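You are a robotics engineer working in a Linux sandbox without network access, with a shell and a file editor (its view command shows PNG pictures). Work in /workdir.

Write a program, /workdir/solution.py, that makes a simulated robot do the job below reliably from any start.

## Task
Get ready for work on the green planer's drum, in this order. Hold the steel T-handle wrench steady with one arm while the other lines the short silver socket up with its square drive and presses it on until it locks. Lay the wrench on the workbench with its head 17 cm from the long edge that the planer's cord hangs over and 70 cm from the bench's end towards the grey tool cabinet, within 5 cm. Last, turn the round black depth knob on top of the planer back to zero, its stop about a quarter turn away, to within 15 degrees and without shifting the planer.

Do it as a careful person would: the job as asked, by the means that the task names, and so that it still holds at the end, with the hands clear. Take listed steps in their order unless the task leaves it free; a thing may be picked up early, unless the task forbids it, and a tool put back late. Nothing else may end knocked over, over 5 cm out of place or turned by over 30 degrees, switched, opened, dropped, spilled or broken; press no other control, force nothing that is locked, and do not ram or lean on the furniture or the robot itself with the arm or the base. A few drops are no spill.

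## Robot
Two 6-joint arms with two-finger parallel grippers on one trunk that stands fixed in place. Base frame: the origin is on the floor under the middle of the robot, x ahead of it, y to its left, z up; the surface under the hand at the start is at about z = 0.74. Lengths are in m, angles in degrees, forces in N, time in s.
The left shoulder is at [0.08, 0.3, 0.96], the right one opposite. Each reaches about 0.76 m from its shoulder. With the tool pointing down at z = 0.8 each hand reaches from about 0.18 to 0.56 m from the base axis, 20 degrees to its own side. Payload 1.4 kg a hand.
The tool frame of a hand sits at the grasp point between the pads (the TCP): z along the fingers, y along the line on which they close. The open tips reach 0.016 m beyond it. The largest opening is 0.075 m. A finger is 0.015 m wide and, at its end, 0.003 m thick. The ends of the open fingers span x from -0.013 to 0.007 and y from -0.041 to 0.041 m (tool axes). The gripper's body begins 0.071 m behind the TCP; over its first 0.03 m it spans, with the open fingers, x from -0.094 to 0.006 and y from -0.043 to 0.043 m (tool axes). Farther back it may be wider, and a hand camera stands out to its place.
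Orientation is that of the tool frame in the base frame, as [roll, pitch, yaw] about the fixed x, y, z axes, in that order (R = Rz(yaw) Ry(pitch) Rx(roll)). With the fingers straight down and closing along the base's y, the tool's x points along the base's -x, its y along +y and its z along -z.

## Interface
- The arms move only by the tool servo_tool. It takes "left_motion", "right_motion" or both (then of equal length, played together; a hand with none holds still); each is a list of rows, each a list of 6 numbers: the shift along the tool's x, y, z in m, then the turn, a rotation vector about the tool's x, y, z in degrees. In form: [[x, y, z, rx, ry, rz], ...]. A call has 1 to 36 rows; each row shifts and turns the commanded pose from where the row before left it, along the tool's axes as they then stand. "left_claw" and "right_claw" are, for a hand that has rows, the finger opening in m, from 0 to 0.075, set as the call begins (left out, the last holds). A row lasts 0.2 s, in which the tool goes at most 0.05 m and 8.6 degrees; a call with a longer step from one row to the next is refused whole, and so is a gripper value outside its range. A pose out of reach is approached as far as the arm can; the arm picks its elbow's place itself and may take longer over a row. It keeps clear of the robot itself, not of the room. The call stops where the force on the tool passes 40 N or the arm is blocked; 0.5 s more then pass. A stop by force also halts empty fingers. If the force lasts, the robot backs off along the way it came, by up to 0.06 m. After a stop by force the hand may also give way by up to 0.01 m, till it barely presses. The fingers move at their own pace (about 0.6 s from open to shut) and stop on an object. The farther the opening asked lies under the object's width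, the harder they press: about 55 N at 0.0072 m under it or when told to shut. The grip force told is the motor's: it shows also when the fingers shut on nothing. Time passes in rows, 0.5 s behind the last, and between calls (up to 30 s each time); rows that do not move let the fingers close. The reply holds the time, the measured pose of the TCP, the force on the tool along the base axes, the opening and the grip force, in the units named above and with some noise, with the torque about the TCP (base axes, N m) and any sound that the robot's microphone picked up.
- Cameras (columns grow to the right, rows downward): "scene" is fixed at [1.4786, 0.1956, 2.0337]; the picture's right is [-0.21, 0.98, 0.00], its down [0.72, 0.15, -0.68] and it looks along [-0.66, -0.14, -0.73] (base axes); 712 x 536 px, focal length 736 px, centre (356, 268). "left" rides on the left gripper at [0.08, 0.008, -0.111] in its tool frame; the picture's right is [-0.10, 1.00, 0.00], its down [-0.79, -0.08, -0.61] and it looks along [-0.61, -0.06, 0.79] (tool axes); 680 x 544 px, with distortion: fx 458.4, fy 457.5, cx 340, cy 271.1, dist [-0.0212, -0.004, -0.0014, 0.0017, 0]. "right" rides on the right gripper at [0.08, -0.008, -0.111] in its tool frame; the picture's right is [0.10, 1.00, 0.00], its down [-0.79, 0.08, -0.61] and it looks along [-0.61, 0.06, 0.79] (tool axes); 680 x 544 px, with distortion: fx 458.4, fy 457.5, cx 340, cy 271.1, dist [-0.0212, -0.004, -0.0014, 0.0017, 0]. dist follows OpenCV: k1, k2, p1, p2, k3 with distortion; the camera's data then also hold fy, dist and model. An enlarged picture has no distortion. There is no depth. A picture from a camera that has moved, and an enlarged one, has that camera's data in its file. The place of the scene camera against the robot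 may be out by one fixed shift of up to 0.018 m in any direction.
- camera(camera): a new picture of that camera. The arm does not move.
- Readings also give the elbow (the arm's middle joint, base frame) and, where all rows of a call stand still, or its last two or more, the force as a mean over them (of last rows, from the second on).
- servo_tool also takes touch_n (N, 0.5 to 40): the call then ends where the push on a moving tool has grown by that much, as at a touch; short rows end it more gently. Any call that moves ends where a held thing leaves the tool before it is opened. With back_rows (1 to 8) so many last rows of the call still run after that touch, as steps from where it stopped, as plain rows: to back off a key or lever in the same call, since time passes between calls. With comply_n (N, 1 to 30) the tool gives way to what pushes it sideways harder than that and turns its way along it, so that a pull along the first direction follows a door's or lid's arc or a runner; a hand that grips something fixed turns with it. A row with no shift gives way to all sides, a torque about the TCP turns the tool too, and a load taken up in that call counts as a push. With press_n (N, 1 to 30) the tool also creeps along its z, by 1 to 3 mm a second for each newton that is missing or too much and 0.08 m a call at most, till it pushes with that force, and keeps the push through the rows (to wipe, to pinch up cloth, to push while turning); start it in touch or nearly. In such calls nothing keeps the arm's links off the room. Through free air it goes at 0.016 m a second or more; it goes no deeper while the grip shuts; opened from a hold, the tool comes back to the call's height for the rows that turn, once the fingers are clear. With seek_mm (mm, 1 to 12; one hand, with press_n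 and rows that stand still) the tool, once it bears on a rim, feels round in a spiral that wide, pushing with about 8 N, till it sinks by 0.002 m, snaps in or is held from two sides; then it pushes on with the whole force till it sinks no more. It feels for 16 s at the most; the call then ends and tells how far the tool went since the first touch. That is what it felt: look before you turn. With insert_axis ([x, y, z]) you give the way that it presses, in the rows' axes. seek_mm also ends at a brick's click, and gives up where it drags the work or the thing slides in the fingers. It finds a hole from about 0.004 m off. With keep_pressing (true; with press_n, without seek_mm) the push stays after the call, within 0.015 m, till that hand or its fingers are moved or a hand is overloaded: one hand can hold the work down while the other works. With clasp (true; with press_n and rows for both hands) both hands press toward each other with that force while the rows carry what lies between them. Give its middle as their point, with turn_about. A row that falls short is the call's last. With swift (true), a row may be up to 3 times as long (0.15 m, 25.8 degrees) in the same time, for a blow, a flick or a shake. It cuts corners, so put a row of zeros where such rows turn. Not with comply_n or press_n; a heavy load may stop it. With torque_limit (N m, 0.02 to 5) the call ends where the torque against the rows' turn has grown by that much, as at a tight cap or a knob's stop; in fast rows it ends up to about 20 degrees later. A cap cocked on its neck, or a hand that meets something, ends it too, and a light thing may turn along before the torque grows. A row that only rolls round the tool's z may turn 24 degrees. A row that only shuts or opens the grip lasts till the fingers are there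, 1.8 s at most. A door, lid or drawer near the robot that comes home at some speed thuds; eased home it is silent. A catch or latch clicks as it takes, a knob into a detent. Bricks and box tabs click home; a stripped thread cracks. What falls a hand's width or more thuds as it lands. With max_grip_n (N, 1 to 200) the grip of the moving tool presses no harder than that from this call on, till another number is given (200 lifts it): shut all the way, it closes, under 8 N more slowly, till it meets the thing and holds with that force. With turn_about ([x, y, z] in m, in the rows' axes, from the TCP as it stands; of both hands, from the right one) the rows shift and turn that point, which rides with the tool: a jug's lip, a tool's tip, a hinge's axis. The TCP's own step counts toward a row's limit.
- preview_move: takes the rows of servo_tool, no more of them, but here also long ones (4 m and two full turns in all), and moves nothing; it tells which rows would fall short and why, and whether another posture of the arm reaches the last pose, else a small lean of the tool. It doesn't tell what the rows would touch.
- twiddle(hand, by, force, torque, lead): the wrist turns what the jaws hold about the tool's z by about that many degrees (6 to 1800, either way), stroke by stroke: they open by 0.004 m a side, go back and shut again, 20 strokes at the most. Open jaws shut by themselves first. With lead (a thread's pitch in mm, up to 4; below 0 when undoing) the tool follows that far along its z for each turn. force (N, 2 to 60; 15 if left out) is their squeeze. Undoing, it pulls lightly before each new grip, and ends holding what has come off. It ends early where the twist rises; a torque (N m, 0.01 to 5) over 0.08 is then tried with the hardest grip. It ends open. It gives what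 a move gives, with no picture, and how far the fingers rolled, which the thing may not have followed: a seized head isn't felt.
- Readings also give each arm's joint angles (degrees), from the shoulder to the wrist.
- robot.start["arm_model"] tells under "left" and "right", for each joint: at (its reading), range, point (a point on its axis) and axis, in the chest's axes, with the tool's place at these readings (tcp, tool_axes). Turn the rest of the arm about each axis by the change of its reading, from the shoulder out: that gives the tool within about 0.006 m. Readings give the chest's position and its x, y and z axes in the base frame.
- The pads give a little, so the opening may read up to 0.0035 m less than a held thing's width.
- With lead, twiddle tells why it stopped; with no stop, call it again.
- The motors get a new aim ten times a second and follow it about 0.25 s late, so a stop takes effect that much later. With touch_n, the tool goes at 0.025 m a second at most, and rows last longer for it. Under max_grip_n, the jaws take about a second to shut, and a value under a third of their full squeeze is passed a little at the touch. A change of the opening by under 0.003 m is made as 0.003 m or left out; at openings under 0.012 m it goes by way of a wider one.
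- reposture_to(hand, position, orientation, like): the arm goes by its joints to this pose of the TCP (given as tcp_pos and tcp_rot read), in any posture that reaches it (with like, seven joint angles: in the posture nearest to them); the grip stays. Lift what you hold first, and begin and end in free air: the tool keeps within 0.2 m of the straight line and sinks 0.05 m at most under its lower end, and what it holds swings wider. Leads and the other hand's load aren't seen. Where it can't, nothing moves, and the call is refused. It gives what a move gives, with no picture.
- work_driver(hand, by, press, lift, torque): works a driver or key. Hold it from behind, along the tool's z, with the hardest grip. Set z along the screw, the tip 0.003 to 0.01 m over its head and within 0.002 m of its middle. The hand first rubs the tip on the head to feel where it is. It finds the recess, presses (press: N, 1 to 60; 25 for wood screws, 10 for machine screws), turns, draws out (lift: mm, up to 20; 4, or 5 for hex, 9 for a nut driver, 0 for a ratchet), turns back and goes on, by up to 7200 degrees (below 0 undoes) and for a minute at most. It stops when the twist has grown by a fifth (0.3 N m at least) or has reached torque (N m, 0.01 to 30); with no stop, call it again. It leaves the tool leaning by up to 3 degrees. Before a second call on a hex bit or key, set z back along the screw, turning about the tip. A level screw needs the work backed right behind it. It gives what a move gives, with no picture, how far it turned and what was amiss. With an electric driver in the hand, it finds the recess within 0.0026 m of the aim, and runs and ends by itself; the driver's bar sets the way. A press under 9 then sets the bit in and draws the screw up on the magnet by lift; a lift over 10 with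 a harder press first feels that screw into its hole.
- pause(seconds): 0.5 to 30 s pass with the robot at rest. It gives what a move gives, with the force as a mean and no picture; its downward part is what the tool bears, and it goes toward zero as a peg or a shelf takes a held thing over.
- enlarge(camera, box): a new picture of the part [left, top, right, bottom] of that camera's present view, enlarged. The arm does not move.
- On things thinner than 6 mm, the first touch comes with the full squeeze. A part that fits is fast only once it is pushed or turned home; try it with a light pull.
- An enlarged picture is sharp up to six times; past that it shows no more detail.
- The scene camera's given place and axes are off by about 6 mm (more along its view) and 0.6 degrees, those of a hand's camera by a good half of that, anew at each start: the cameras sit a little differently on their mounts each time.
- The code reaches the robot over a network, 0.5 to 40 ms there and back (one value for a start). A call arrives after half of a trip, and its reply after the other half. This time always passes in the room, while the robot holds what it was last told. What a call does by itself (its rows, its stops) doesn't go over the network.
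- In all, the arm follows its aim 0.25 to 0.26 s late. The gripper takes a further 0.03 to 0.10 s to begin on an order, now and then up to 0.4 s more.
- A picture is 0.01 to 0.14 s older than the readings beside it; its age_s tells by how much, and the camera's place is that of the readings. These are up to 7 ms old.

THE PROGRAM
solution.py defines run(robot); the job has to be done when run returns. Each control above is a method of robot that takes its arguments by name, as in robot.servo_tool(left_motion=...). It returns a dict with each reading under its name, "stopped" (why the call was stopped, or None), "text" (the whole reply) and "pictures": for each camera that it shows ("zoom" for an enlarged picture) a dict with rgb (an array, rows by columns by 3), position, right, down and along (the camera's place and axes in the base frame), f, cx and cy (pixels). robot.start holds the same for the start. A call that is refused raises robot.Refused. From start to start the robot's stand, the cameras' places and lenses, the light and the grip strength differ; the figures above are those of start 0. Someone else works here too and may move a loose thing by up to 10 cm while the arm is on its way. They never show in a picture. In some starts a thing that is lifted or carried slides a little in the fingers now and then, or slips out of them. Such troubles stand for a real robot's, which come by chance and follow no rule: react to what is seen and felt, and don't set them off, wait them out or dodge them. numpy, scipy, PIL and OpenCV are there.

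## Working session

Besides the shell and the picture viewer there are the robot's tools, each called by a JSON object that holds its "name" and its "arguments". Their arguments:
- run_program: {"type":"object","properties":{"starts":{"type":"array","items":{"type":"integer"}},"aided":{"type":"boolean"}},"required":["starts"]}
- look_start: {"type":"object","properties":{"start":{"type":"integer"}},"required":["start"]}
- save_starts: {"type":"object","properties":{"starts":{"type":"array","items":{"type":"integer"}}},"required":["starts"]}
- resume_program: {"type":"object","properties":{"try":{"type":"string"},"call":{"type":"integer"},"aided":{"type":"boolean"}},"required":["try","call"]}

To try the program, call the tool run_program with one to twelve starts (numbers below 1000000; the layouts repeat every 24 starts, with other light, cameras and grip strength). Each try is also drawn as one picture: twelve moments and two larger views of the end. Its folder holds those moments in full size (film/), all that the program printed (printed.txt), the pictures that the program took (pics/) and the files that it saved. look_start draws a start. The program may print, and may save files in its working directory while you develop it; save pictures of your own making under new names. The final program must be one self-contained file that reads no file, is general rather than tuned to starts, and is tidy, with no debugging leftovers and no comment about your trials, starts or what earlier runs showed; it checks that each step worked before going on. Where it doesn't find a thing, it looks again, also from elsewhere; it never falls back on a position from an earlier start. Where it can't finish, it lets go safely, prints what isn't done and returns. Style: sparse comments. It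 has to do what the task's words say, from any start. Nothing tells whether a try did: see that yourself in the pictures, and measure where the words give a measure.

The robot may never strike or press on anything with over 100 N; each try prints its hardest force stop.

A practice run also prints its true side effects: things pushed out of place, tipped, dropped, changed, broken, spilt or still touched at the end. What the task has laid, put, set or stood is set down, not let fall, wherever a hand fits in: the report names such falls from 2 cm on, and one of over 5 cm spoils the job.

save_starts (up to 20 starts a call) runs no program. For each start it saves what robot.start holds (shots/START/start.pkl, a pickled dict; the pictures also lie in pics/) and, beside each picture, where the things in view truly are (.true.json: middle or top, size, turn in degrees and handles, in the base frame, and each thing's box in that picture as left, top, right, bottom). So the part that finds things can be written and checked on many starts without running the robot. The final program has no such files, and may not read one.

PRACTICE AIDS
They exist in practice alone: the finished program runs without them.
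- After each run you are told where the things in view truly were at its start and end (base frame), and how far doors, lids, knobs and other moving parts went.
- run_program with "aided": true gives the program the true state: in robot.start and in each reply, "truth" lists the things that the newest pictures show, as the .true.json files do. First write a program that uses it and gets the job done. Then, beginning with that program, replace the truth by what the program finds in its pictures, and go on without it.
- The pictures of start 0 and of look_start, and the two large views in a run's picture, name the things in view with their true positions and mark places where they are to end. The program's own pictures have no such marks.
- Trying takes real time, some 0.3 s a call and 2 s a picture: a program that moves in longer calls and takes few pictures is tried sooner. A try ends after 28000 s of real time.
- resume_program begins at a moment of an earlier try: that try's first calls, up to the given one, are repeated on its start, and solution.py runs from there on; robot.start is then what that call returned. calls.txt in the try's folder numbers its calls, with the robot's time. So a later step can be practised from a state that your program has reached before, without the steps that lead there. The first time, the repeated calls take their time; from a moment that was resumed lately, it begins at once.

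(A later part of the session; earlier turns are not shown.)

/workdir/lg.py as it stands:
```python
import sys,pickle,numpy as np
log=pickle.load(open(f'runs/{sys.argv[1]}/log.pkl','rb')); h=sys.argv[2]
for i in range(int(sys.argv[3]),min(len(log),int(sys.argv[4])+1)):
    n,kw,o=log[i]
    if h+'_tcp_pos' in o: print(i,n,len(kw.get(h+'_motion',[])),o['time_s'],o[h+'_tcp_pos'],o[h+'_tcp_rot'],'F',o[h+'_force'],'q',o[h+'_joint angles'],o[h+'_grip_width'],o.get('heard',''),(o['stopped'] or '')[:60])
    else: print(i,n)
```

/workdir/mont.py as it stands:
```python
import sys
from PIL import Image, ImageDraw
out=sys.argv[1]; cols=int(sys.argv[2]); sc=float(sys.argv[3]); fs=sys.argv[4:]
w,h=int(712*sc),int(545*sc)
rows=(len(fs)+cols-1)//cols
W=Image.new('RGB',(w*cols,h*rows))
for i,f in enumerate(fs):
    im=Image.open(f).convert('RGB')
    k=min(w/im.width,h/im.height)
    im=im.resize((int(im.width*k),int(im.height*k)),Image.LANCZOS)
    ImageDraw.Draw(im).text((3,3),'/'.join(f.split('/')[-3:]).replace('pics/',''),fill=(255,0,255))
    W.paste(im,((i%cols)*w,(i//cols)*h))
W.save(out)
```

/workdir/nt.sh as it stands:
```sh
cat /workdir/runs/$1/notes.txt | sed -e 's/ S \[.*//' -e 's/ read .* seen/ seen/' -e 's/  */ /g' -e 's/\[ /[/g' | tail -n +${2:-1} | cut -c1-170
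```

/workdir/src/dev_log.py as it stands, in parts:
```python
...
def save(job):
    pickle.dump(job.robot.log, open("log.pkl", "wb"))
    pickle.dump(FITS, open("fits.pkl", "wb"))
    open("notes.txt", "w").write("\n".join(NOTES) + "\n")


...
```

{"name": "run_program", "arguments": {"starts": [24,25,26,27,28,29,30,31], "aided": true}}

```text
start 24: the program ran to its end; ended at 201 s after 93 calls; force stops 0; side effects: none; picture: runs/023_start24/film.png
truly, at the start (base frame, m): sliding t-handle middle [0.543, -0.157, 0.781], turned -45.0 degrees; workbench middle top [0.55, 0.03, 0.74], turned -90.0 degrees; planer depth knob middle [0.633, 0.222, 0.814], turned to 90.0 degrees (shut 0.0, open 240.0); ten millimetre socket middle [0.47, -0.3, 0.762], turned -90.0 degrees; try square middle [0.381, 0.384, 0.744], turned 48.0 degrees; t-handle bar middle [0.543, -0.154, 0.788], slid to -0.0 (shut 0.115, open -0.111); steel parts dish middle [0.55, -0.15, 0.761], turned -90.0 degrees; electric planer middle [0.624, 0.358, 0.813], turned -89.0 degrees; planer front shoe middle [0.633, 0.228, 0.744], slid to 0.0007 (shut 0.0, open 0.002); wax tin lid middle [0.55, -0.65, 0.767], turned -90.0 degrees; wax tin middle [0.55, -0.65, 0.755], turned -90.0 degrees; clamp bolt middle [0.698, 0.049, 0.745], turned -64.0 degrees
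truly, at the end (base frame, m): sliding t-handle middle [0.424, -0.002, 0.751], turned -6.0 degrees; workbench middle top [0.55, 0.03, 0.74], turned -90.0 degrees; planer depth knob middle [0.634, 0.221, 0.814], turned to 10.9 degrees (shut 0.0, open 240.0); try square middle [0.383, 0.385, 0.744], turned 48.0 degrees; steel parts dish middle [0.55, -0.15, 0.761], turned -90.0 degrees; electric planer middle [0.624, 0.358, 0.813], turned -88.0 degrees; ten millimetre socket middle [0.427, 0.028, 0.751], turned -5.0 degrees; planer front shoe middle [0.634, 0.227, 0.744], slid to 0.0001 (shut 0.0, open 0.002); t-handle bar middle [0.421, -0.009, 0.751], slid to -0.0005 (shut 0.115, open -0.111); wax tin lid middle [0.55, -0.65, 0.767], turned -90.0 degrees; wax tin middle [0.55, -0.65, 0.755], turned -90.0 degrees
truly, parts that move: planer depth knob turns from 0 (shut) to 240 (open) degrees: 90 at the start, 10.9 to 90 on the way, 10.9 at the end; t-handle bar slides from 115 (shut) to -111 (open) mm: -0 at the start, -0.5 to -0 on the way, -0.5 at the end; planer front shoe slides from 0 (shut) to 2 (open) mm: 0.7 at the start, 0.1 to 0.7 on the way, 0.1 at the end; planer drum turns from 0 (shut) to 360 (open) degrees: 1.9 at the start, 1.9 to 1.9 on the way, 1.9 at the end; planer trigger slides from 0 (shut) to 7 (open) mm: -0 at the start, -0 to -0 on the way, -0 at the end

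start 25: the program ran to its end; ended at 201 s after 95 calls; force stops 0; side effects: none; picture: runs/023_start25/film.png
truly, at the start (base frame, m): sliding t-handle middle [0.543, -0.107, 0.781], turned -45.0 degrees; workbench middle top [0.55, 0.08, 0.74], turned -90.0 degrees; planer depth knob middle [0.631, 0.272, 0.814], turned to 90.0 degrees (shut 0.0, open 240.0); ten millimetre socket middle [0.47, -0.25, 0.762], turned -90.0 degrees; try square middle [0.381, 0.434, 0.744], turned 48.0 degrees; t-handle bar middle [0.543, -0.104, 0.788], slid to -0.0 (shut 0.115, open -0.111); planer front shoe middle [0.631, 0.278, 0.744], slid to 0.0007 (shut 0.0, open 0.002); electric planer middle [0.625, 0.409, 0.813], turned -90.0 degrees; steel parts dish middle [0.55, -0.1, 0.761], turned -90.0 degrees; wax tin lid middle [0.55, -0.6, 0.767], turned -90.0 degrees; wax tin middle [0.55, -0.6, 0.755], turned -90.0 degrees; clamp bolt middle [0.698, 0.099, 0.745], turned -64.0 degrees
truly, at the end (base frame, m): sliding t-handle middle [0.422, 0.018, 0.751], turned 7.0 degrees; workbench middle top [0.55, 0.08, 0.74], turned -90.0 degrees; planer depth knob middle [0.631, 0.272, 0.814], turned to 0.0 degrees (shut 0.0, open 240.0); try square middle [0.382, 0.435, 0.744], turned 48.0 degrees; steel parts dish middle [0.55, -0.1, 0.761], turned -90.0 degrees; ten millimetre socket middle [0.418, 0.048, 0.751], turned 7.0 degrees; electric planer middle [0.625, 0.409, 0.813], turned -90.0 degrees; planer front shoe middle [0.631, 0.278, 0.744], slid to 0.0 (shut 0.0, open 0.002); t-handle bar middle [0.421, 0.011, 0.751], slid to 0.0001 (shut 0.115, open -0.111); wax tin lid middle [0.55, -0.6, 0.767], turned -90.0 degrees; wax tin middle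 [0.55, -0.6, 0.755], turned -90.0 degrees; clamp bolt middle [0.698, 0.099, 0.745], turned -64.0 degrees
truly, parts that move: planer depth knob turns from 0 (shut) to 240 (open) degrees: 90 at the start, -0 to 90 on the way, 0 at the end; t-handle bar slides from 115 (shut) to -111 (open) mm: -0 at the start, -0.3 to 0.1 on the way, 0.1 at the end; planer front shoe slides from 0 (shut) to 2 (open) mm: 0.7 at the start, 0 to 0.7 on the way, 0 at the end; planer trigger slides from 0 (shut) to 7 (open) mm: -0 at the start, -0 to -0 on the way, -0 at the end

start 26: the program ran to its end; ended at 207 s after 98 calls; force stops 0; side effects: none; picture: runs/023_start26/film.png
truly, at the start (base frame, m): sliding t-handle middle [0.493, -0.107, 0.781], turned -45.0 degrees; workbench middle top [0.5, 0.08, 0.74], turned -90.0 degrees; planer depth knob middle [0.583, 0.272, 0.814], turned to 90.0 degrees (shut 0.0, open 240.0); ten millimetre socket middle [0.42, -0.25, 0.762], turned -90.0 degrees; try square middle [0.331, 0.434, 0.744], turned 48.0 degrees; planer front shoe middle [0.583, 0.278, 0.744], slid to 0.0007 (shut 0.0, open 0.002); t-handle bar middle [0.493, -0.104, 0.788], slid to -0.0 (shut 0.115, open -0.111); electric planer middle [0.575, 0.408, 0.813], turned -89.0 degrees; steel parts dish middle [0.5, -0.1, 0.761], turned -90.0 degrees; wax tin lid middle [0.5, -0.6, 0.767], turned -90.0 degrees; wax tin middle [0.5, -0.6, 0.755], turned -90.0 degrees; clamp bolt middle [0.648, 0.099, 0.745], turned -64.0 degrees
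truly, at the end (base frame, m): sliding t-handle middle [0.372, 0.03, 0.751], turned -4.0 degrees; workbench middle top [0.5, 0.08, 0.74], turned -90.0 degrees; planer depth knob middle [0.583, 0.272, 0.814], turned to 1.1 degrees (shut 0.0, open 240.0); try square middle [0.333, 0.435, 0.744], turned 48.0 degrees; planer drum middle [0.582, 0.34, 0.765], turned to 3.0 degrees (shut 0.0, open 360.0); electric planer middle [0.575, 0.408, 0.813], turned -89.0 degrees; steel parts dish middle [0.5, -0.1, 0.761], turned -90.0 degrees; planer front shoe middle [0.583, 0.278, 0.744], slid to 0.0 (shut 0.0, open 0.002); ten millimetre socket middle [0.374, 0.06, 0.751], turned -4.0 degrees; t-handle bar middle [0.369, 0.023, 0.751], slid to -0.0002 (shut 0.115, open -0.111); wax tin lid middle [0.5, -0.6, 0.767], turned -90.0 degrees; wax tin middle [0.5, -0.6, 0.755], turned -90.0 degrees; clamp bolt middle [0.648, 0.099, 0.745], turned -64.0 degrees
truly, parts that move: planer depth knob turns from 0 (shut) to 240 (open) degrees: 90 at the start, 1.1 to 90 on the way, 1.1 at the end; planer front shoe slides from 0 (shut) to 2 (open) mm: 0.7 at the start, 0 to 0.7 on the way, 0 at the end; t-handle bar slides from 115 (shut) to -111 (open) mm: -0 at the start, -0.3 to 0.1 on the way, -0.2 at the end; planer drum turns from 0 (shut) to 360 (open) degrees: 2.6 at the start, 2.6 to 3 on the way, 3 at the end

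start 27: the program ran to its end; ended at 196 s after 91 calls; force stops 0; side effects: none; picture: runs/023_start27/film.png
truly, at the start (base frame, m): sliding t-handle middle [0.543, -0.157, 0.781], turned -45.0 degrees; workbench middle top [0.55, 0.03, 0.74], turned -90.0 degrees; planer depth knob middle [0.633, 0.222, 0.814], turned to 90.0 degrees (shut 0.0, open 240.0); ten millimetre socket middle [0.47, -0.3, 0.762], turned -90.0 degrees; try square middle [0.381, 0.384, 0.744], turned 48.0 degrees; t-handle bar middle [0.543, -0.154, 0.788], slid to -0.0 (shut 0.115, open -0.111); steel parts dish middle [0.55, -0.15, 0.761], turned -90.0 degrees; electric planer middle [0.624, 0.358, 0.813], turned -89.0 degrees; planer front shoe middle [0.633, 0.228, 0.744], slid to 0.0007 (shut 0.0, open 0.002); wax tin lid middle [0.55, -0.65, 0.767], turned -90.0 degrees; wax tin middle [0.55, -0.65, 0.755], turned -90.0 degrees; clamp bolt middle [0.698, 0.049, 0.745], turned -64.0 degrees; wooden lath middle [0.655, 0.644, 0.743], turned 46.0 degrees
truly, at the end (base frame, m): sliding t-handle middle [0.418, -0.027, 0.751], turned -6.0 degrees; workbench middle top [0.55, 0.03, 0.74], turned -90.0 degrees; planer depth knob middle [0.633, 0.222, 0.814], turned to 0.0 degrees (shut 0.0, open 240.0); try square middle [0.383, 0.385, 0.744], turned 48.0 degrees; steel parts dish middle [0.55, -0.15, 0.761], turned -90.0 degrees; electric planer middle [0.624, 0.358, 0.813], turned -89.0 degrees; t-handle bar middle [0.415, -0.033, 0.751], slid to -0.0003 (shut 0.115, open -0.111); planer front shoe middle [0.633, 0.227, 0.744], slid to 0.0 (shut 0.0, open 0.002); ten millimetre socket middle [0.421, 0.003, 0.751], turned -6.0 degrees; wax tin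 lid middle [0.55, -0.65, 0.767], turned -90.0 degrees; wax tin middle [0.55, -0.65, 0.755], turned -90.0 degrees
truly, parts that move: planer depth knob turns from 0 (shut) to 240 (open) degrees: 90 at the start, -0 to 90 on the way, 0 at the end; t-handle bar slides from 115 (shut) to -111 (open) mm: -0 at the start, -0.3 to -0 on the way, -0.3 at the end; planer front shoe slides from 0 (shut) to 2 (open) mm: 0.7 at the start, 0 to 0.7 on the way, 0 at the end; planer drum turns from 0 (shut) to 360 (open) degrees: 1.8 at the start, 1.8 to 1.8 on the way, 1.8 at the end

start 28: the program ran to its end; ended at 213 s after 98 calls; force stops 0; side effects: none; picture: runs/023_start28/film.png
truly, at the start (base frame, m): sliding t-handle middle [0.543, -0.107, 0.781], turned -45.0 degrees; workbench middle top [0.55, 0.08, 0.74], turned -90.0 degrees; planer depth knob middle [0.631, 0.272, 0.814], turned to 90.0 degrees (shut 0.0, open 240.0); ten millimetre socket middle [0.47, -0.25, 0.762], turned -90.0 degrees; try square middle [0.381, 0.434, 0.744], turned 48.0 degrees; t-handle bar middle [0.543, -0.104, 0.788], slid to -0.0 (shut 0.115, open -0.111); planer front shoe middle [0.631, 0.278, 0.744], slid to 0.0007 (shut 0.0, open 0.002); electric planer middle [0.625, 0.409, 0.813], turned -90.0 degrees; steel parts dish middle [0.55, -0.1, 0.761], turned -90.0 degrees; wax tin lid middle [0.55, -0.6, 0.767], turned -90.0 degrees; wax tin middle [0.55, -0.6, 0.755], turned -90.0 degrees; clamp bolt middle [0.698, 0.099, 0.745], turned -64.0 degrees
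truly, at the end (base frame, m): sliding t-handle middle [0.433, 0.072, 0.751], turned 22.0 degrees; workbench middle top [0.55, 0.08, 0.74], turned -90.0 degrees; planer depth knob middle [0.631, 0.272, 0.814], turned to 0.2 degrees (shut 0.0, open 240.0); try square middle [0.382, 0.435, 0.744], turned 48.0 degrees; ten millimetre socket middle [0.422, 0.099, 0.751], turned 23.0 degrees; t-handle bar middle [0.435, 0.065, 0.751], slid to 0.0009 (shut 0.115, open -0.111); steel parts dish middle [0.55, -0.1, 0.761], turned -90.0 degrees; electric planer middle [0.625, 0.409, 0.813], turned -90.0 degrees; planer front shoe middle [0.631, 0.278, 0.744], slid to 0.0 (shut 0.0, open 0.002); wax tin lid middle [0.55, -0.6, 0.767], turned -90.0 degrees; wax tin middle [0.55, -0.6, 0.755], turned -90.0 degrees; clamp bolt middle [0.698, 0.099, 0.745], turned -64.0 degrees
truly, parts that move: planer depth knob turns from 0 (shut) to 240 (open) degrees: 90 at the start, 0.2 to 90 on the way, 0.2 at the end; t-handle bar slides from 115 (shut) to -111 (open) mm: -0 at the start, -0.1 to 0.9 on the way, 0.9 at the end; planer front shoe slides from 0 (shut) to 2 (open) mm: 0.7 at the start, 0 to 0.7 on the way, 0 at the end

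start 29: the program ran to its end; ended at 223 s after 104 calls; force stops 0; side effects: none; picture: runs/023_start29/film.png
truly, at the start (base frame, m): sliding t-handle middle [0.493, -0.107, 0.781], turned -45.0 degrees; workbench middle top [0.5, 0.08, 0.74], turned -90.0 degrees; planer depth knob middle [0.583, 0.272, 0.814], turned to 90.0 degrees (shut 0.0, open 240.0); ten millimetre socket middle [0.42, -0.25, 0.762], turned -90.0 degrees; try square middle [0.331, 0.434, 0.744], turned 48.0 degrees; planer front shoe middle [0.583, 0.278, 0.744], slid to 0.0007 (shut 0.0, open 0.002); t-handle bar middle [0.493, -0.104, 0.788], slid to -0.0 (shut 0.115, open -0.111); electric planer middle [0.575, 0.408, 0.813], turned -89.0 degrees; steel parts dish middle [0.5, -0.1, 0.761], turned -90.0 degrees; wax tin lid middle [0.5, -0.6, 0.767], turned -90.0 degrees; wax tin middle [0.5, -0.6, 0.755], turned -90.0 degrees; clamp bolt middle [0.648, 0.099, 0.745], turned -64.0 degrees
truly, at the end (base frame, m): sliding t-handle middle [0.381, 0.041, 0.751], turned 11.0 degrees; workbench middle top [0.5, 0.08, 0.74], turned -90.0 degrees; planer depth knob middle [0.583, 0.272, 0.814], turned to 0.0 degrees (shut 0.0, open 240.0); try square middle [0.333, 0.435, 0.744], turned 48.0 degrees; electric planer middle [0.575, 0.408, 0.813], turned -89.0 degrees; steel parts dish middle [0.5, -0.1, 0.761], turned -90.0 degrees; planer front shoe middle [0.583, 0.278, 0.744], slid to 0.0 (shut 0.0, open 0.002); ten millimetre socket middle [0.376, 0.071, 0.751], turned -169.0 degrees; t-handle bar middle [0.381, 0.034, 0.751], slid to 0.0006 (shut 0.115, open -0.111); wax tin lid middle [0.5, -0.6, 0.767], turned -90.0 degrees; wax tin middle [0.5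, -0.6, 0.755], turned -90.0 degrees; clamp bolt middle [0.648, 0.099, 0.745], turned -64.0 degrees
truly, parts that move: planer depth knob turns from 0 (shut) to 240 (open) degrees: 90 at the start, -0 to 90 on the way, 0 at the end; planer front shoe slides from 0 (shut) to 2 (open) mm: 0.7 at the start, 0 to 0.7 on the way, 0 at the end; t-handle bar slides from 115 (shut) to -111 (open) mm: -0 at the start, -0 to 0.6 on the way, 0.6 at the end; planer drum turns from 0 (shut) to 360 (open) degrees: 2.7 at the start, 2.7 to 2.8 on the way, 2.8 at the end

start 30: the program ran to its end; ended at 206 s after 97 calls; force stops 0; side effects: none; picture: runs/023_start30/film.png
truly, at the start (base frame, m): sliding t-handle middle [0.543, -0.157, 0.781], turned -45.0 degrees; workbench middle top [0.55, 0.03, 0.74], turned -90.0 degrees; planer depth knob middle [0.633, 0.222, 0.814], turned to 90.0 degrees (shut 0.0, open 240.0); ten millimetre socket middle [0.47, -0.3, 0.762], turned -90.0 degrees; try square middle [0.381, 0.384, 0.744], turned 48.0 degrees; t-handle bar middle [0.543, -0.154, 0.788], slid to -0.0 (shut 0.115, open -0.111); steel parts dish middle [0.55, -0.15, 0.761], turned -90.0 degrees; electric planer middle [0.624, 0.358, 0.813], turned -89.0 degrees; planer front shoe middle [0.633, 0.228, 0.744], slid to 0.0007 (shut 0.0, open 0.002); wax tin lid middle [0.55, -0.65, 0.767], turned -90.0 degrees; wax tin middle [0.55, -0.65, 0.755], turned -90.0 degrees
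truly, at the end (base frame, m): sliding t-handle middle [0.421, -0.029, 0.751], turned -5.0 degrees; workbench middle top [0.55, 0.03, 0.74], turned -90.0 degrees; planer depth knob middle [0.633, 0.222, 0.814], turned to 2.3 degrees (shut 0.0, open 240.0); try square middle [0.383, 0.385, 0.744], turned 48.0 degrees; steel parts dish middle [0.55, -0.15, 0.761], turned -90.0 degrees; electric planer middle [0.624, 0.358, 0.813], turned -89.0 degrees; planer drum middle [0.632, 0.29, 0.765], turned to 2.7 degrees (shut 0.0, open 360.0); t-handle bar middle [0.419, -0.036, 0.751], slid to 0.0005 (shut 0.115, open -0.111); planer front shoe middle [0.633, 0.227, 0.744], slid to 0.0 (shut 0.0, open 0.002); ten millimetre socket middle [0.424, 0.001, 0.751], turned -5.0 degrees; wax tin lid middle [0.55, -0.65, 0.767], turned -90.0 degrees; wax tin middle [0.55, -0.65, 0.755], turned -90.0 degrees
truly, parts that move: planer depth knob turns from 0 (shut) to 240 (open) degrees: 90 at the start, 2.3 to 90 on the way, 2.3 at the end; t-handle bar slides from 115 (shut) to -111 (open) mm: -0 at the start, -0 to 0.5 on the way, 0.5 at the end; planer front shoe slides from 0 (shut) to 2 (open) mm: 0.7 at the start, 0 to 0.7 on the way, 0 at the end; planer drum turns from 0 (shut) to 360 (open) degrees: 2.4 at the start, 2.4 to 2.7 on the way, 2.7 at the end

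start 31: the program ran to its end; ended at 63 s after 35 calls; force stops 0; side effects: socket is still touched; picture: runs/023_start31/film.png
truly, at the start (base frame, m): sliding t-handle middle [0.543, -0.107, 0.781], turned -45.0 degrees; workbench middle top [0.55, 0.08, 0.74], turned -90.0 degrees; planer depth knob middle [0.631, 0.272, 0.814], turned to 90.0 degrees (shut 0.0, open 240.0); ten millimetre socket middle [0.47, -0.25, 0.762], turned -90.0 degrees; try square middle [0.381, 0.434, 0.744], turned 48.0 degrees; t-handle bar middle [0.543, -0.104, 0.788], slid to -0.0 (shut 0.115, open -0.111); planer front shoe middle [0.631, 0.278, 0.744], slid to 0.0007 (shut 0.0, open 0.002); electric planer middle [0.625, 0.409, 0.813], turned -90.0 degrees; steel parts dish middle [0.55, -0.1, 0.761], turned -90.0 degrees; wax tin lid middle [0.55, -0.6, 0.767], turned -90.0 degrees; wax tin middle [0.55, -0.6, 0.755], turned -90.0 degrees; clamp bolt middle [0.698, 0.099, 0.745], turned -64.0 degrees
truly, at the end (base frame, m): sliding t-handle middle [0.543, -0.107, 0.781], turned -45.0 degrees; workbench middle top [0.55, 0.08, 0.74], turned -90.0 degrees; planer depth knob middle [0.631, 0.272, 0.814], turned to 90.0 degrees (shut 0.0, open 240.0); ten millimetre socket middle [0.388, 0.298, 0.944], turned 31.0 degrees; t-handle bar middle [0.543, -0.104, 0.788], slid to -0.0 (shut 0.115, open -0.111); steel parts dish middle [0.55, -0.1, 0.761], turned -90.0 degrees; try square middle [0.381, 0.434, 0.744], turned 48.0 degrees; electric planer middle [0.625, 0.409, 0.813], turned -90.0 degrees; planer front shoe middle [0.631, 0.278, 0.744], slid to 0.0007 (shut 0.0, open 0.002); clamp bolt middle [0.698, 0.099, 0.745], turned -64.0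 degrees; long nail middle [0.897, -0.18, 0.743], turned -90.0 degrees; long nail middle [0.897, -0.1, 0.743], turned -90.0 degrees
truly, parts that move: planer depth knob turns from 0 (shut) to 240 (open) degrees: 90 at the start, 90 to 90 on the way, 90 at the end; t-handle bar slides from 115 (shut) to -111 (open) mm: -0 at the start, -0 to -0 on the way, -0 at the end; planer front shoe slides from 0 (shut) to 2 (open) mm: 0.7 at the start, 0.7 to 0.7 on the way, 0.7 at the end
TROUBLE wrench the hand's camera does not see what it is to take
```

```bash
cd /workdir; sh nt.sh 023_start31 11; echo; sh nt.sh 023_start24 | grep -A30 "CHECKPOINT laid"; echo; sh nt.sh 023_start28 | grep -v steer| sed -n '1,40p'; grep -h -e bench -e "down" runs/023_*/notes.txt | paste - - - | cut -c10-200
```

```text
 28 52.2 CHECKPOINT socket
 31 56.5 find wrench 0.46 0.53 [0.535 -0.162 0.788] (134.97 240.00)
 33 61.3 spot right 0.23 [-14. 18.8 -37.6 1. -0.2 -0.5]
 33 61.3 TROUBLE the hand's camera does not see what it is to take
 33 61.3 CHECKPOINT trouble

 67 147.7 CHECKPOINT laid
 68 152.6 CHECKPOINT parked
 70 152.6 find dial 2.35 [0.65 0.224 0.836] -176.00
 71 152.6 dial 2.28 80.00 102.50
 71 152.6 knob grip 25 32 41.00
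 73 156.7 spot left 0.47 [15.1 6.8 -0.6 -0.9 -3.2 -0. ]
 76 161.1 spot left 0.53 [-3.7 1.9 0.3 -1.3 -2.3 -0. ]
 79 167.9 knob width 0.0496 [-1.2 2.9 -1.6 -0.4 -0. 0.1]
 80 172.4 turned [1.3 1.8 -2.6 -0.6 0.6 0. ] [-7.6, 0.0, -0.1] [0.13, -0.16, 0.05] snapclick
 84 179.9 spot left 0.53 [-1. -1.4 -1.7 -1.3 -2. 0. ]
 87 186.8 knob width 0.0486 [-0.3 2.1 -0.3 0.1 -0.1 0.3]
 88 191.3 turned [1.3 2.6 -1.9 -0.1 0.1 -0.2] [-5.4, 0.1, -0.9] [0.02, -0.02, 0.07] snapclick
 93 200.8 dial 2.32 0 102.50
 93 200.8 CHECKPOINT knob

 2 0.0 find socket 0.50 [0.471 -0.229 0.74 ]
 5 5.9 spot right 0.57 [-9.3 15.6 0.4 -1.1 0.9 -0. ]
 7 9.3 spot right 0.62 [0.4 2.9 -1.3 0.3 1.3 0. ]
 9 13.2 socket width 0.0148 [0.7 -0.6 -0.1 0.1 0.2 0.1]
 17 31.4 down [0.41 0.059 0.741] -0.009248
 21 37.2 bench [0.249 0.004 0.74 ] 1.00 -0.65
 23 41.4 find socket 0.52 [0.409 0.058 0.74 ]
 25 45.9 spot left 0.45 [-15. 11.1 8.3 0.6 -1.2 0. ]
 28 51.5 spot left 0.46 [1.2 -0.9 -0.9 0.2 -0.9 0. ]
 30 55.7 socket width 0.0144 [-1.2 0. 0.4 0.1 -0. -0.3]
 31 58.0 CHECKPOINT socket
 34 62.1 find wrench 0.45 0.47 [0.544 -0.087 0.788] (136.10 200.00)
 36 67.5 spot right 0.54 [-12.1 -1.4 -0.6 -7.6 0.2 0.6]
 41 78.3 spot right 0.54 [-1.7 -6.1 3.4 0.1 -0.2 0.3]
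 44 84.4 wrench width 25 180 0.0208 [-1.8 -0.1 -4.2 0.1 0.2 0.3]
 45 87.2 carry margin 17.44
 47 95.9 trim [-0.02 0.438 -0.127 -1.2 -0.062 0.214]
 47 95.9 CHECKPOINT wrench
 51 104.9 peek 0.57 0.73 0.97 0.49 off -1.97 roll -23.28 W [-1.3 -0.2 4.5 0.3 0.4 0. ] link [1.1 -0.3 4.6 5.7 -4.4 0.2]
 53 109.0 sight 0.56 0.58 seen [1.6 -0. 14.4 1.4 -1.4 0.2]
 53 109.0 CHECKPOINT aligned
 55 112.2 sight 0.58 0.54 seen [4.4 -5. 5.1 9.3 9.8 0.3]
 57 122.3 caught (1 -1) [-2.643 0.735 -17.333 -0.016 -0.993 -0.15 ]
 60 129.2 CHECKPOINT fitted
 64 140.8 carry margin 27.33
 68 149.9 over goal [0.418 0.032 0.756] 177 70 [-0.276 0.592 0.705 -0.272 -0.873 1.43 ]
 69 152.5 down [0.422 0.023 0.797] -0.01915
 72 158.5 CHECKPOINT laid
 73 163.2 CHECKPOINT parked
 75 163.2 find dial 2.26 [0.629 0.29 0.836] 180.00
 76 163.2 dial 2.32 90.00 90.50
 76 163.2 knob grip 25 32 46.00
 78 167.2 spot left 0.45 [-3.2 -4.3 7. -0.7 -0.2 -0. ]
 83 175.9 spot left 0.49 [-0.1 0.5 -1.4 -0.7 -0.5 -0. ]
 85 180.9 knob width 0.0484 [-0.8 -0.3 -0.1 -0.2 -0.3 0.3]
 86 185.9 turned [-0.1 4.1 -1.7 -1. 0.3 -0.3] [4.9, 0.2, 2.6] [0.08, -0.02, 0.11] snapclick
 90 193.7 spot left 0.48 [0.2 -0. -0.2 -0.6 -0.4 0. ]
 92 198.8 knob width 0.0492 [0.3 0.1 1. -0.1 -0.1 0.2]
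 93 203.8 turned [1.5 4.3 -0.7 -0.9 0.4 -0.4] [-1.2, 0.6, 1.3] [0.03, -0.03, 0.1] snapclickclick
 98 213.2 dial 2.24 0 90.50
 down [0.441 0.059 0.749] -0.004648	 20  36.4 bench [0.279 0.005 0.74 ] 1.00 -0.70	 64 141.9 down [ 0.428 -0.018  0.759] -0.008204
 down [0.412 0.052 0.738] -0.005548	 21  36.9 bench [0.253 0.    0.74 ] 0 -0.69	 68 145.0 down [0.418 0.006 0.772] -0.008274
 down [0.351 0.051 0.746] -0.007548	 21  37.9 bench [0.193 0.    0.74 ] 0 -0.65	 70 150.2 down [0.371 0.017 0.754] -0.007997
 down [0.408 0.052 0.743] -0.004748	 19  33.3 bench [0.25 0.   0.74] 0 -0.72	 64 139.9 down [ 0.427 -0.038  0.754] -0.007776
 down [0.41  0.059 0.741] -0.009248	 21  37.2 bench [0.249 0.004 0.74 ] 1.00 -0.65	 69 152.5 down [0.422 0.023 0.797] -0.01915
 down [0.356 0.049 0.745] -0.006548	 18  31.8 bench [0.199 0.    0.74 ] 0 -0.67	 75 163.4 down [0.372 0.008 0.788] -0.01115
 down [0.401 0.05  0.738] -0.006448	 19  34.3 bench [0.241 0.    0.74 ] 0 -0.72	 71 152.6 down [ 0.425 -0.034  0.753] -0.007563
 down [0.411 0.051 0.739] -0.007248	 19  33.5 bench [0.253 0.    0.74 ] 0 -0.73	
```

```bash
cd /workdir; python mont.py view/a.png 3 0.8 runs/023_start31/fit_03*.jpg runs/023_start31/pics/*zoom*.png
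```

```text
(no output)
```

View /workdir/view/a.png

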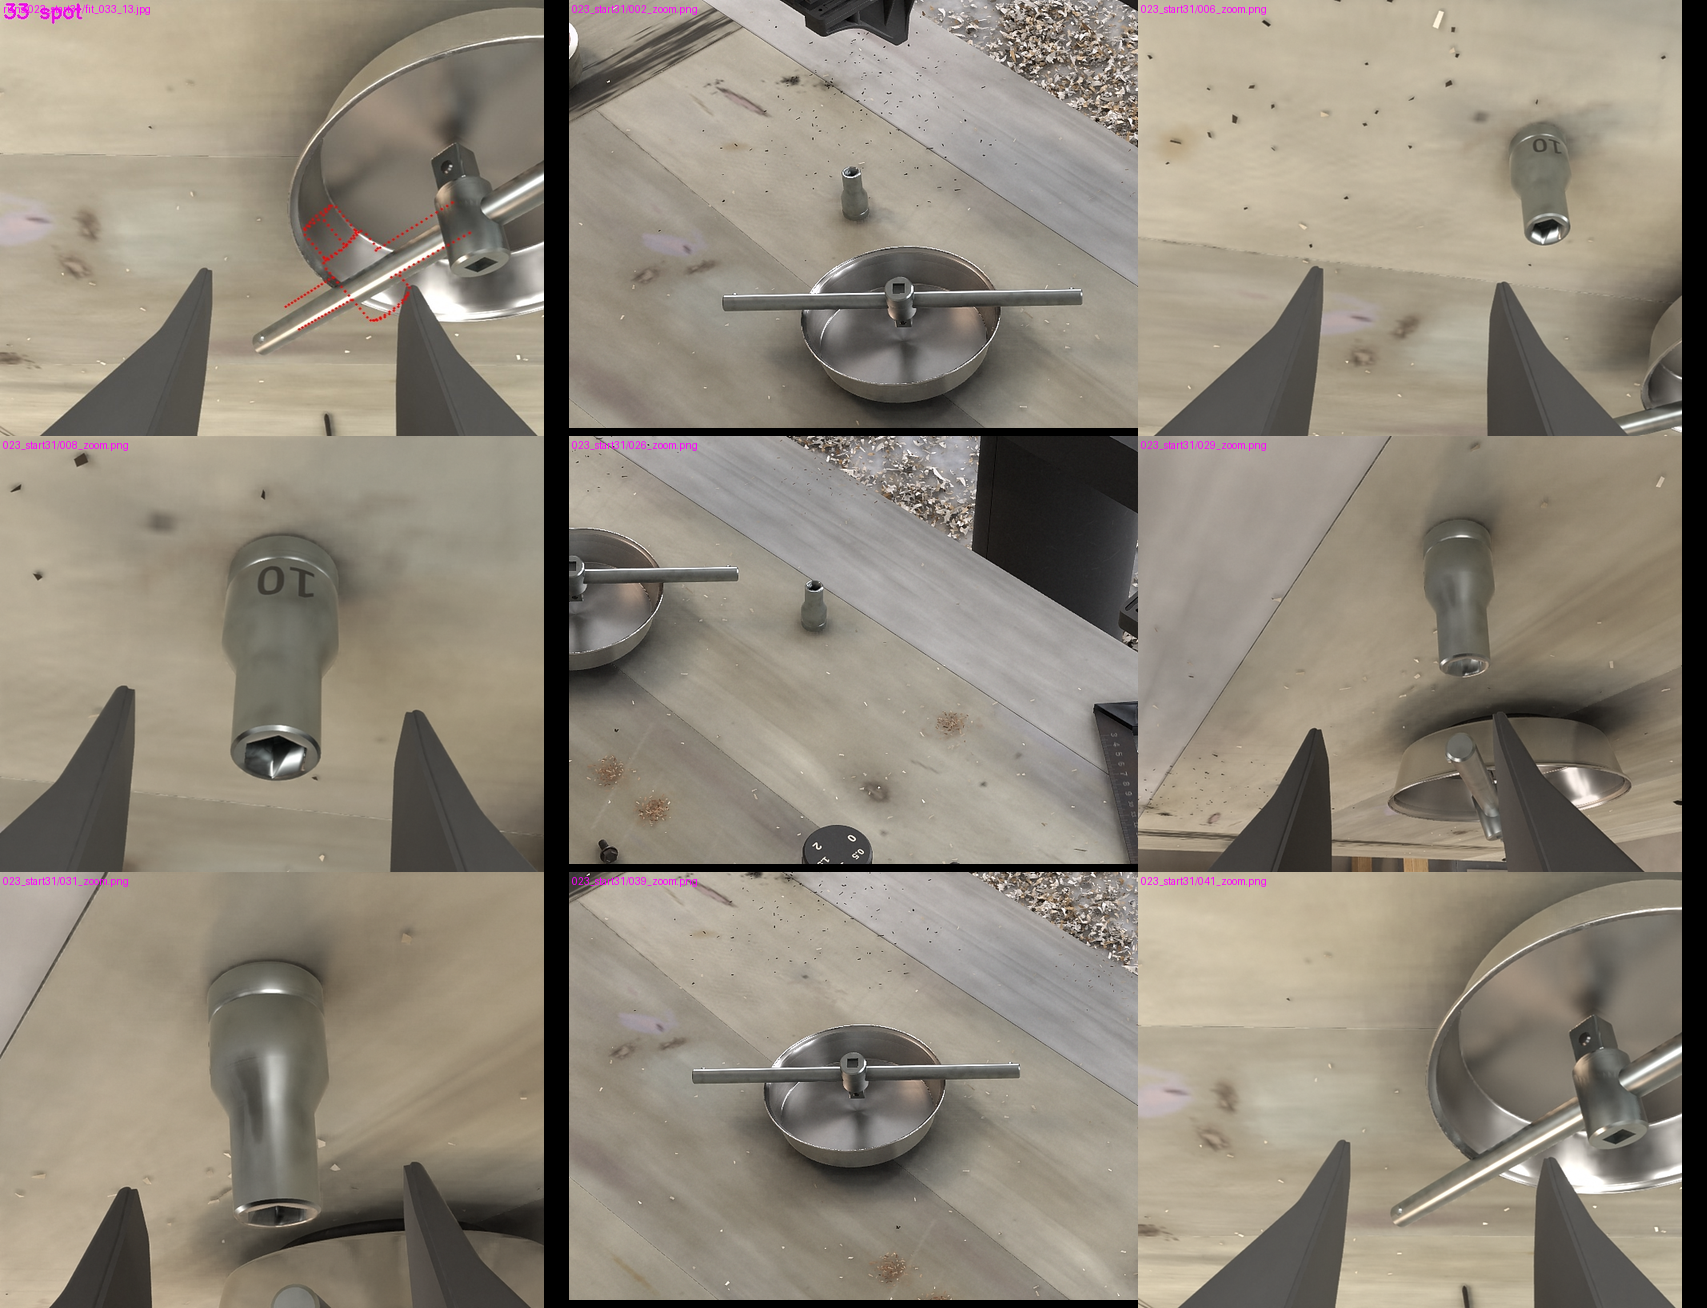

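```bash
cd /workdir; sh nt.sh 023_start31 | head -11; ls runs/023_start28/film runs/023_start29/film; python lg.py 023_start28 left 60 72 | cut -c1-200;  python lg.py 023_start29 left 66 77 | cut -c1-200; grep -h "find wrench" runs/023_*/notes.txt; grep -h "dial" runs/023_*/notes.txt | cut -c10-| paste - - - 
```

```text
 2 0.0 find socket 0.52 [0.474 -0.297 0.74 ]
 5 5.9 spot right 0.56 [1.1 -47.1 -0.4 -0.2 -0.1 -0. ]
 7 9.5 spot right 0.61 [-0.9 -1.1 -1.6 -0.2 0.7 0. ]
 9 13.4 socket width 0.0146 [1.1 -0.5 1.6 -0. 0.2 -0.1]
 15 27.7 down [0.411 0.051 0.739] -0.007248
 19 33.5 bench [0.253 0. 0.74 ] 0 -0.73
 21 37.7 find socket 0.51 [0.414 0.002 0.74 ]
 23 42.4 spot left 0.48 [24.3 -16.9 12. -0.8 0.4 -0. ]
 25 45.9 spot left 0.53 [0.1 0.5 -0.5 -0.2 2.2 0. ]
 27 49.8 socket width 0.0145 [1. -1.5 0.3 0.1 0.2 0. ]
 28 52.2 CHECKPOINT socket
runs/023_start28/film:
00_0s.png
01_12s.png
02_31s.png
03_37s.png
04_58s.png
05_74s.png
06_94s.png
07_118s.png
08_141s.png
09_159s.png
10_186s.png
11_213s.png

runs/023_start29/film:
00_0s.png
01_12s.png
02_32s.png
03_46s.png
04_64s.png
05_85s.png
06_97s.png
07_118s.png
08_145s.png
09_174s.png
10_196s.png
11_223s.png
60 servo_tool 6 129.2 [0.4861, 0.1045, 0.9559] [-143.6, -48.5, -128.7] F [-4.2, -0.8, -1.7] q [4.4, 36.2, 0.0, 88.4, 39.7, 33.6, 80.9] 0.014  
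61 servo_tool 5 130.7 [0.4864, 0.1042, 0.9578] [-143.4, -48.5, -128.9] F [3.3, 1.6, -4.5] q [4.4, 36.0, 0.0, 88.4, 39.7, 33.5, 81.0] 0.014  
62 servo_tool 0 132.5 [0.4861, 0.1042, 0.9576] [-143.7, -48.6, -128.6] F [2.6, 0.4, -4.4] q [4.4, 36.0, 0.0, 88.4, 39.9, 33.6, 81.1] 0.014  
63 servo_tool 0 134.8 [0.4853, 0.1042, 0.958] [-144.5, -48.7, -127.9] F [2.9, 0.5, -4.5] q [4.4, 35.8, 0.0, 88.4, 40.4, 33.9, 81.3] 0.014  
64 servo_tool 0 140.8 [0.4852, 0.1042, 0.9581] [-144.5, -48.7, -127.9] F [2.8, -0.3, -4.5] q [4.4, 35.8, 0.0, 88.4, 40.4, 33.9, 81.3] 0.014  
65 servo_tool 14 144.1 [0.4245, 0.0843, 0.8497] [-153.0, -29.7, -115.7] F [4.0, 0.7, -0.8] q [13.4, 26.9, 0.0, 119.7, 9.1, 58.1, 92.0] 0.014  
66 servo_tool 7 146.1 [0.4251, 0.0853, 0.8439] [-152.5, -28.9, -116.1] F [3.5, 1.3, -0.8] q [13.5, 27.5, 0.0, 120.2, 7.6, 58.7, 91.5] 0.014  
67 servo_tool 7 148.0 [0.4168, 0.0874, 0.8353] [-155.1, -28.5, -115.5] F [-0.2, 0.4, -0.5] q [13.6, 28.0, 0.0, 120.5, 9.4, 59.3, 90.7] 0.014  
68 servo_tool 7 149.9 [0.4171, 0.0871, 0.8349] [-154.6, -28.3, -115.8] F [3.2, 0.8, -2.8] q [13.7, 28.0, 0.0, 120.8, 8.7, 59.4, 90.7] 0.014  
69 servo_tool 10 152.5 [0.4235, 0.0789, 0.8203] [-150.1, -30.1, -119.4] F [-2.6, 2.7, 4.5] q [13.7, 32.4, 0.0, 121.4, 0.4, 56.4, 90.4] 0.014  
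70 servo_tool 7 154.4 [0.422, 0.0823, 0.8199] [-152.0, -27.8, -118.3] F [2.2, 0.0, -0.9] q [14.0, 31.3, 0.0, 121.1, 3.3, 59.1, 89.7] 0.014  
71 servo_tool 5 156.2 [0.4167, 0.0857, 0.815] [-154.0, -27.5, -117.0] F [0.6, 0.0, -0.9] q [14.0, 31.3, 0.0, 121.5, 4.6, 59.8, 89.7] 0.04  
72 servo_tool 9 158.5 [0.4016, 0.1227, 0.8876] [-155.0, -27.0, -116.6] F [0.0, -0.1, -0.7] q [8.6, 17.0, 0.0, 120.6, 23.6, 58.5, 83.4] 0.04  
66 servo_tool 8 139.1 [0.4707, 0.0932, 0.9675] [-132.8, -40.3, -140.9] F [5.3, 16.7, -1.3] q [6.2, 31.1, 0.0, 94.3, 32.3, 34.0, 75.5] 0.0146 snap 
67 servo_tool 12 142.0 [0.4758, 0.1018, 0.9691] [-133.3, -39.6, -139.6] F [0.7, -6.2, -0.3] q [5.0, 31.1, 0.0, 93.2, 33.8, 34.7, 74.7] 0.0146  
68 servo_tool 6 143.8 [0.4733, 0.0988, 0.9685] [-133.3, -40.2, -140.0] F [-4.7, -1.6, -1.7] q [5.4, 31.1, 0.0, 93.5, 33.7, 34.3, 74.9] 0.0146  
69 servo_tool 5 145.3 [0.4733, 0.099, 0.9704] [-133.4, -40.4, -139.9] F [-5.2, -1.7, -5.3] q [5.4, 31.0, 0.0, 93.2, 34.2, 34.2, 75.0] 0.0146  
70 servo_tool 0 147.1 [0.4716, 0.099, 0.9701] [-134.2, -41.0, -139.4] F [-4.5, 0.2, -4.8] q [5.4, 31.0, 0.0, 93.2, 35.1, 34.2, 75.0] 0.0143  
71 servo_tool 0 149.4 [0.4715, 0.099, 0.9702] [-134.2, -41.1, -139.3] F [-3.5, -0.1, -4.6] q [5.4, 31.1, 0.0, 93.1, 35.2, 34.2, 75.0] 0.0143  
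72 servo_tool 0 155.3 [0.4717, 0.099, 0.9703] [-134.3, -41.0, -139.3] F [-3.6, -0.3, -4.2] q [5.4, 31.1, 0.0, 93.1, 35.2, 34.2, 75.0] 0.0143  
73 servo_tool 15 158.9 [0.3657, 0.064, 0.8399] [-152.5, -28.2, -115.5] F [3.0, 0.3, -3.2] q [20.3, 19.2, 0.0, 135.2, -2.8, 62.7, 98.9] 0.0143  
74 servo_tool 7 160.8 [0.3674, 0.064, 0.8355] [-153.0, -28.0, -115.5] F [-3.4, 0.1, -3.8] q [20.2, 20.4, 0.0, 134.4, -2.6, 62.7, 98.4] 0.0143  
75 servo_tool 10 163.4 [0.3704, 0.0596, 0.811] [-149.9, -29.0, -117.9] F [-4.4, 0.8, 0.7] q [20.1, 26.8, 0.0, 135.9, -12.8, 61.0, 98.1] 0.0143  
76 servo_tool 7 165.3 [0.3691, 0.0609, 0.8123] [-151.0, -28.2, -117.6] F [1.6, -0.1, -3.5] q [20.3, 25.9, 0.0, 135.4, -10.4, 61.9, 97.6] 0.0143  
77 servo_tool 5 167.1 [0.3692, 0.0611, 0.8123] [-151.1, -28.2, -117.4] F [1.7, -0.3, -2.1] q [20.3, 25.9, 0.0, 135.4, -10.4, 61.9, 97.7] 0.0402  
 32  59.2 find wrench 0.46 0.43 [ 0.565 -0.149  0.788] (135.84 200.00)
 33  59.4 find wrench 0.43 0.53 [ 0.553 -0.114  0.788] (135.21 190.00)
 33  60.7 find wrench 0.44 0.50 [ 0.488 -0.084  0.788] (135.00 190.00)
 31  56.1 find wrench 0.47 0.54 [ 0.543 -0.153  0.788] (135.29 190.00)
 34  62.1 find wrench 0.45 0.47 [ 0.544 -0.087  0.788] (136.10 200.00)
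 30  54.8 find wrench 0.45 0.60 [ 0.489 -0.109  0.787] (134.97 200.00)
 32  58.8 find wrench 0.39 0.46 [ 0.534 -0.155  0.788] (134.96 190.00)
 31  56.5 find wrench 0.46 0.53 [ 0.535 -0.162  0.788] (134.97 240.00)
 find dial 2.35 [0.65  0.224 0.836] -176.00	 dial 2.28 80.00 102.50	 dial 2.32 0 102.50
 find dial 2.04 [0.642 0.271 0.836] 180.00	 dial 2.20 90.00 90.50	 dial 2.16 0 90.50
 find dial 2.45 [0.581 0.294 0.836] 180.00	 dial 2.39 90.00 91.50	 dial 2.40 0 91.50
 find dial 2.35 [0.633 0.223 0.836] 180.00	 dial 2.33 90.00 91.50	 dial 2.27 0 91.50
 find dial 2.26 [0.629 0.29  0.836] 180.00	 dial 2.32 90.00 90.50	 dial 2.24 0 90.50
 find dial 2.23 [0.581 0.269 0.836] 180.00	 dial 2.21 90.00 91.50	 dial 2.22 0 91.50
 find dial 2.42 [0.623 0.223 0.836] 180.00	 dial 2.42 88.00 93.50	 dial 2.42 0 93.50
```

```bash
cd /workdir; python - <<'EOF'
from PIL import Image
fs=['runs/023_start28/film/07_118s.png','runs/023_start28/film/08_141s.png','runs/023_start28/film/09_159s.png','runs/023_start29/film/07_118s.png','runs/023_start29/film/08_145s.png','runs/023_start29/film/09_174s.png']
print(Image.open(fs[0]).size)
W=Image.new('RGB',(1800,900))
for i,f in enumerate(fs):
    im=Image.open(f).convert('RGB'); w,h=im.size
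    W.paste(im.crop((int(w*.3),int(h*.3),int(w*.7),int(h*.7))).resize((600,450),Image.LANCZOS),(i%3*600,i//3*450))
W.save('view/a.png')
EOF
```

```text
(640, 400)
```

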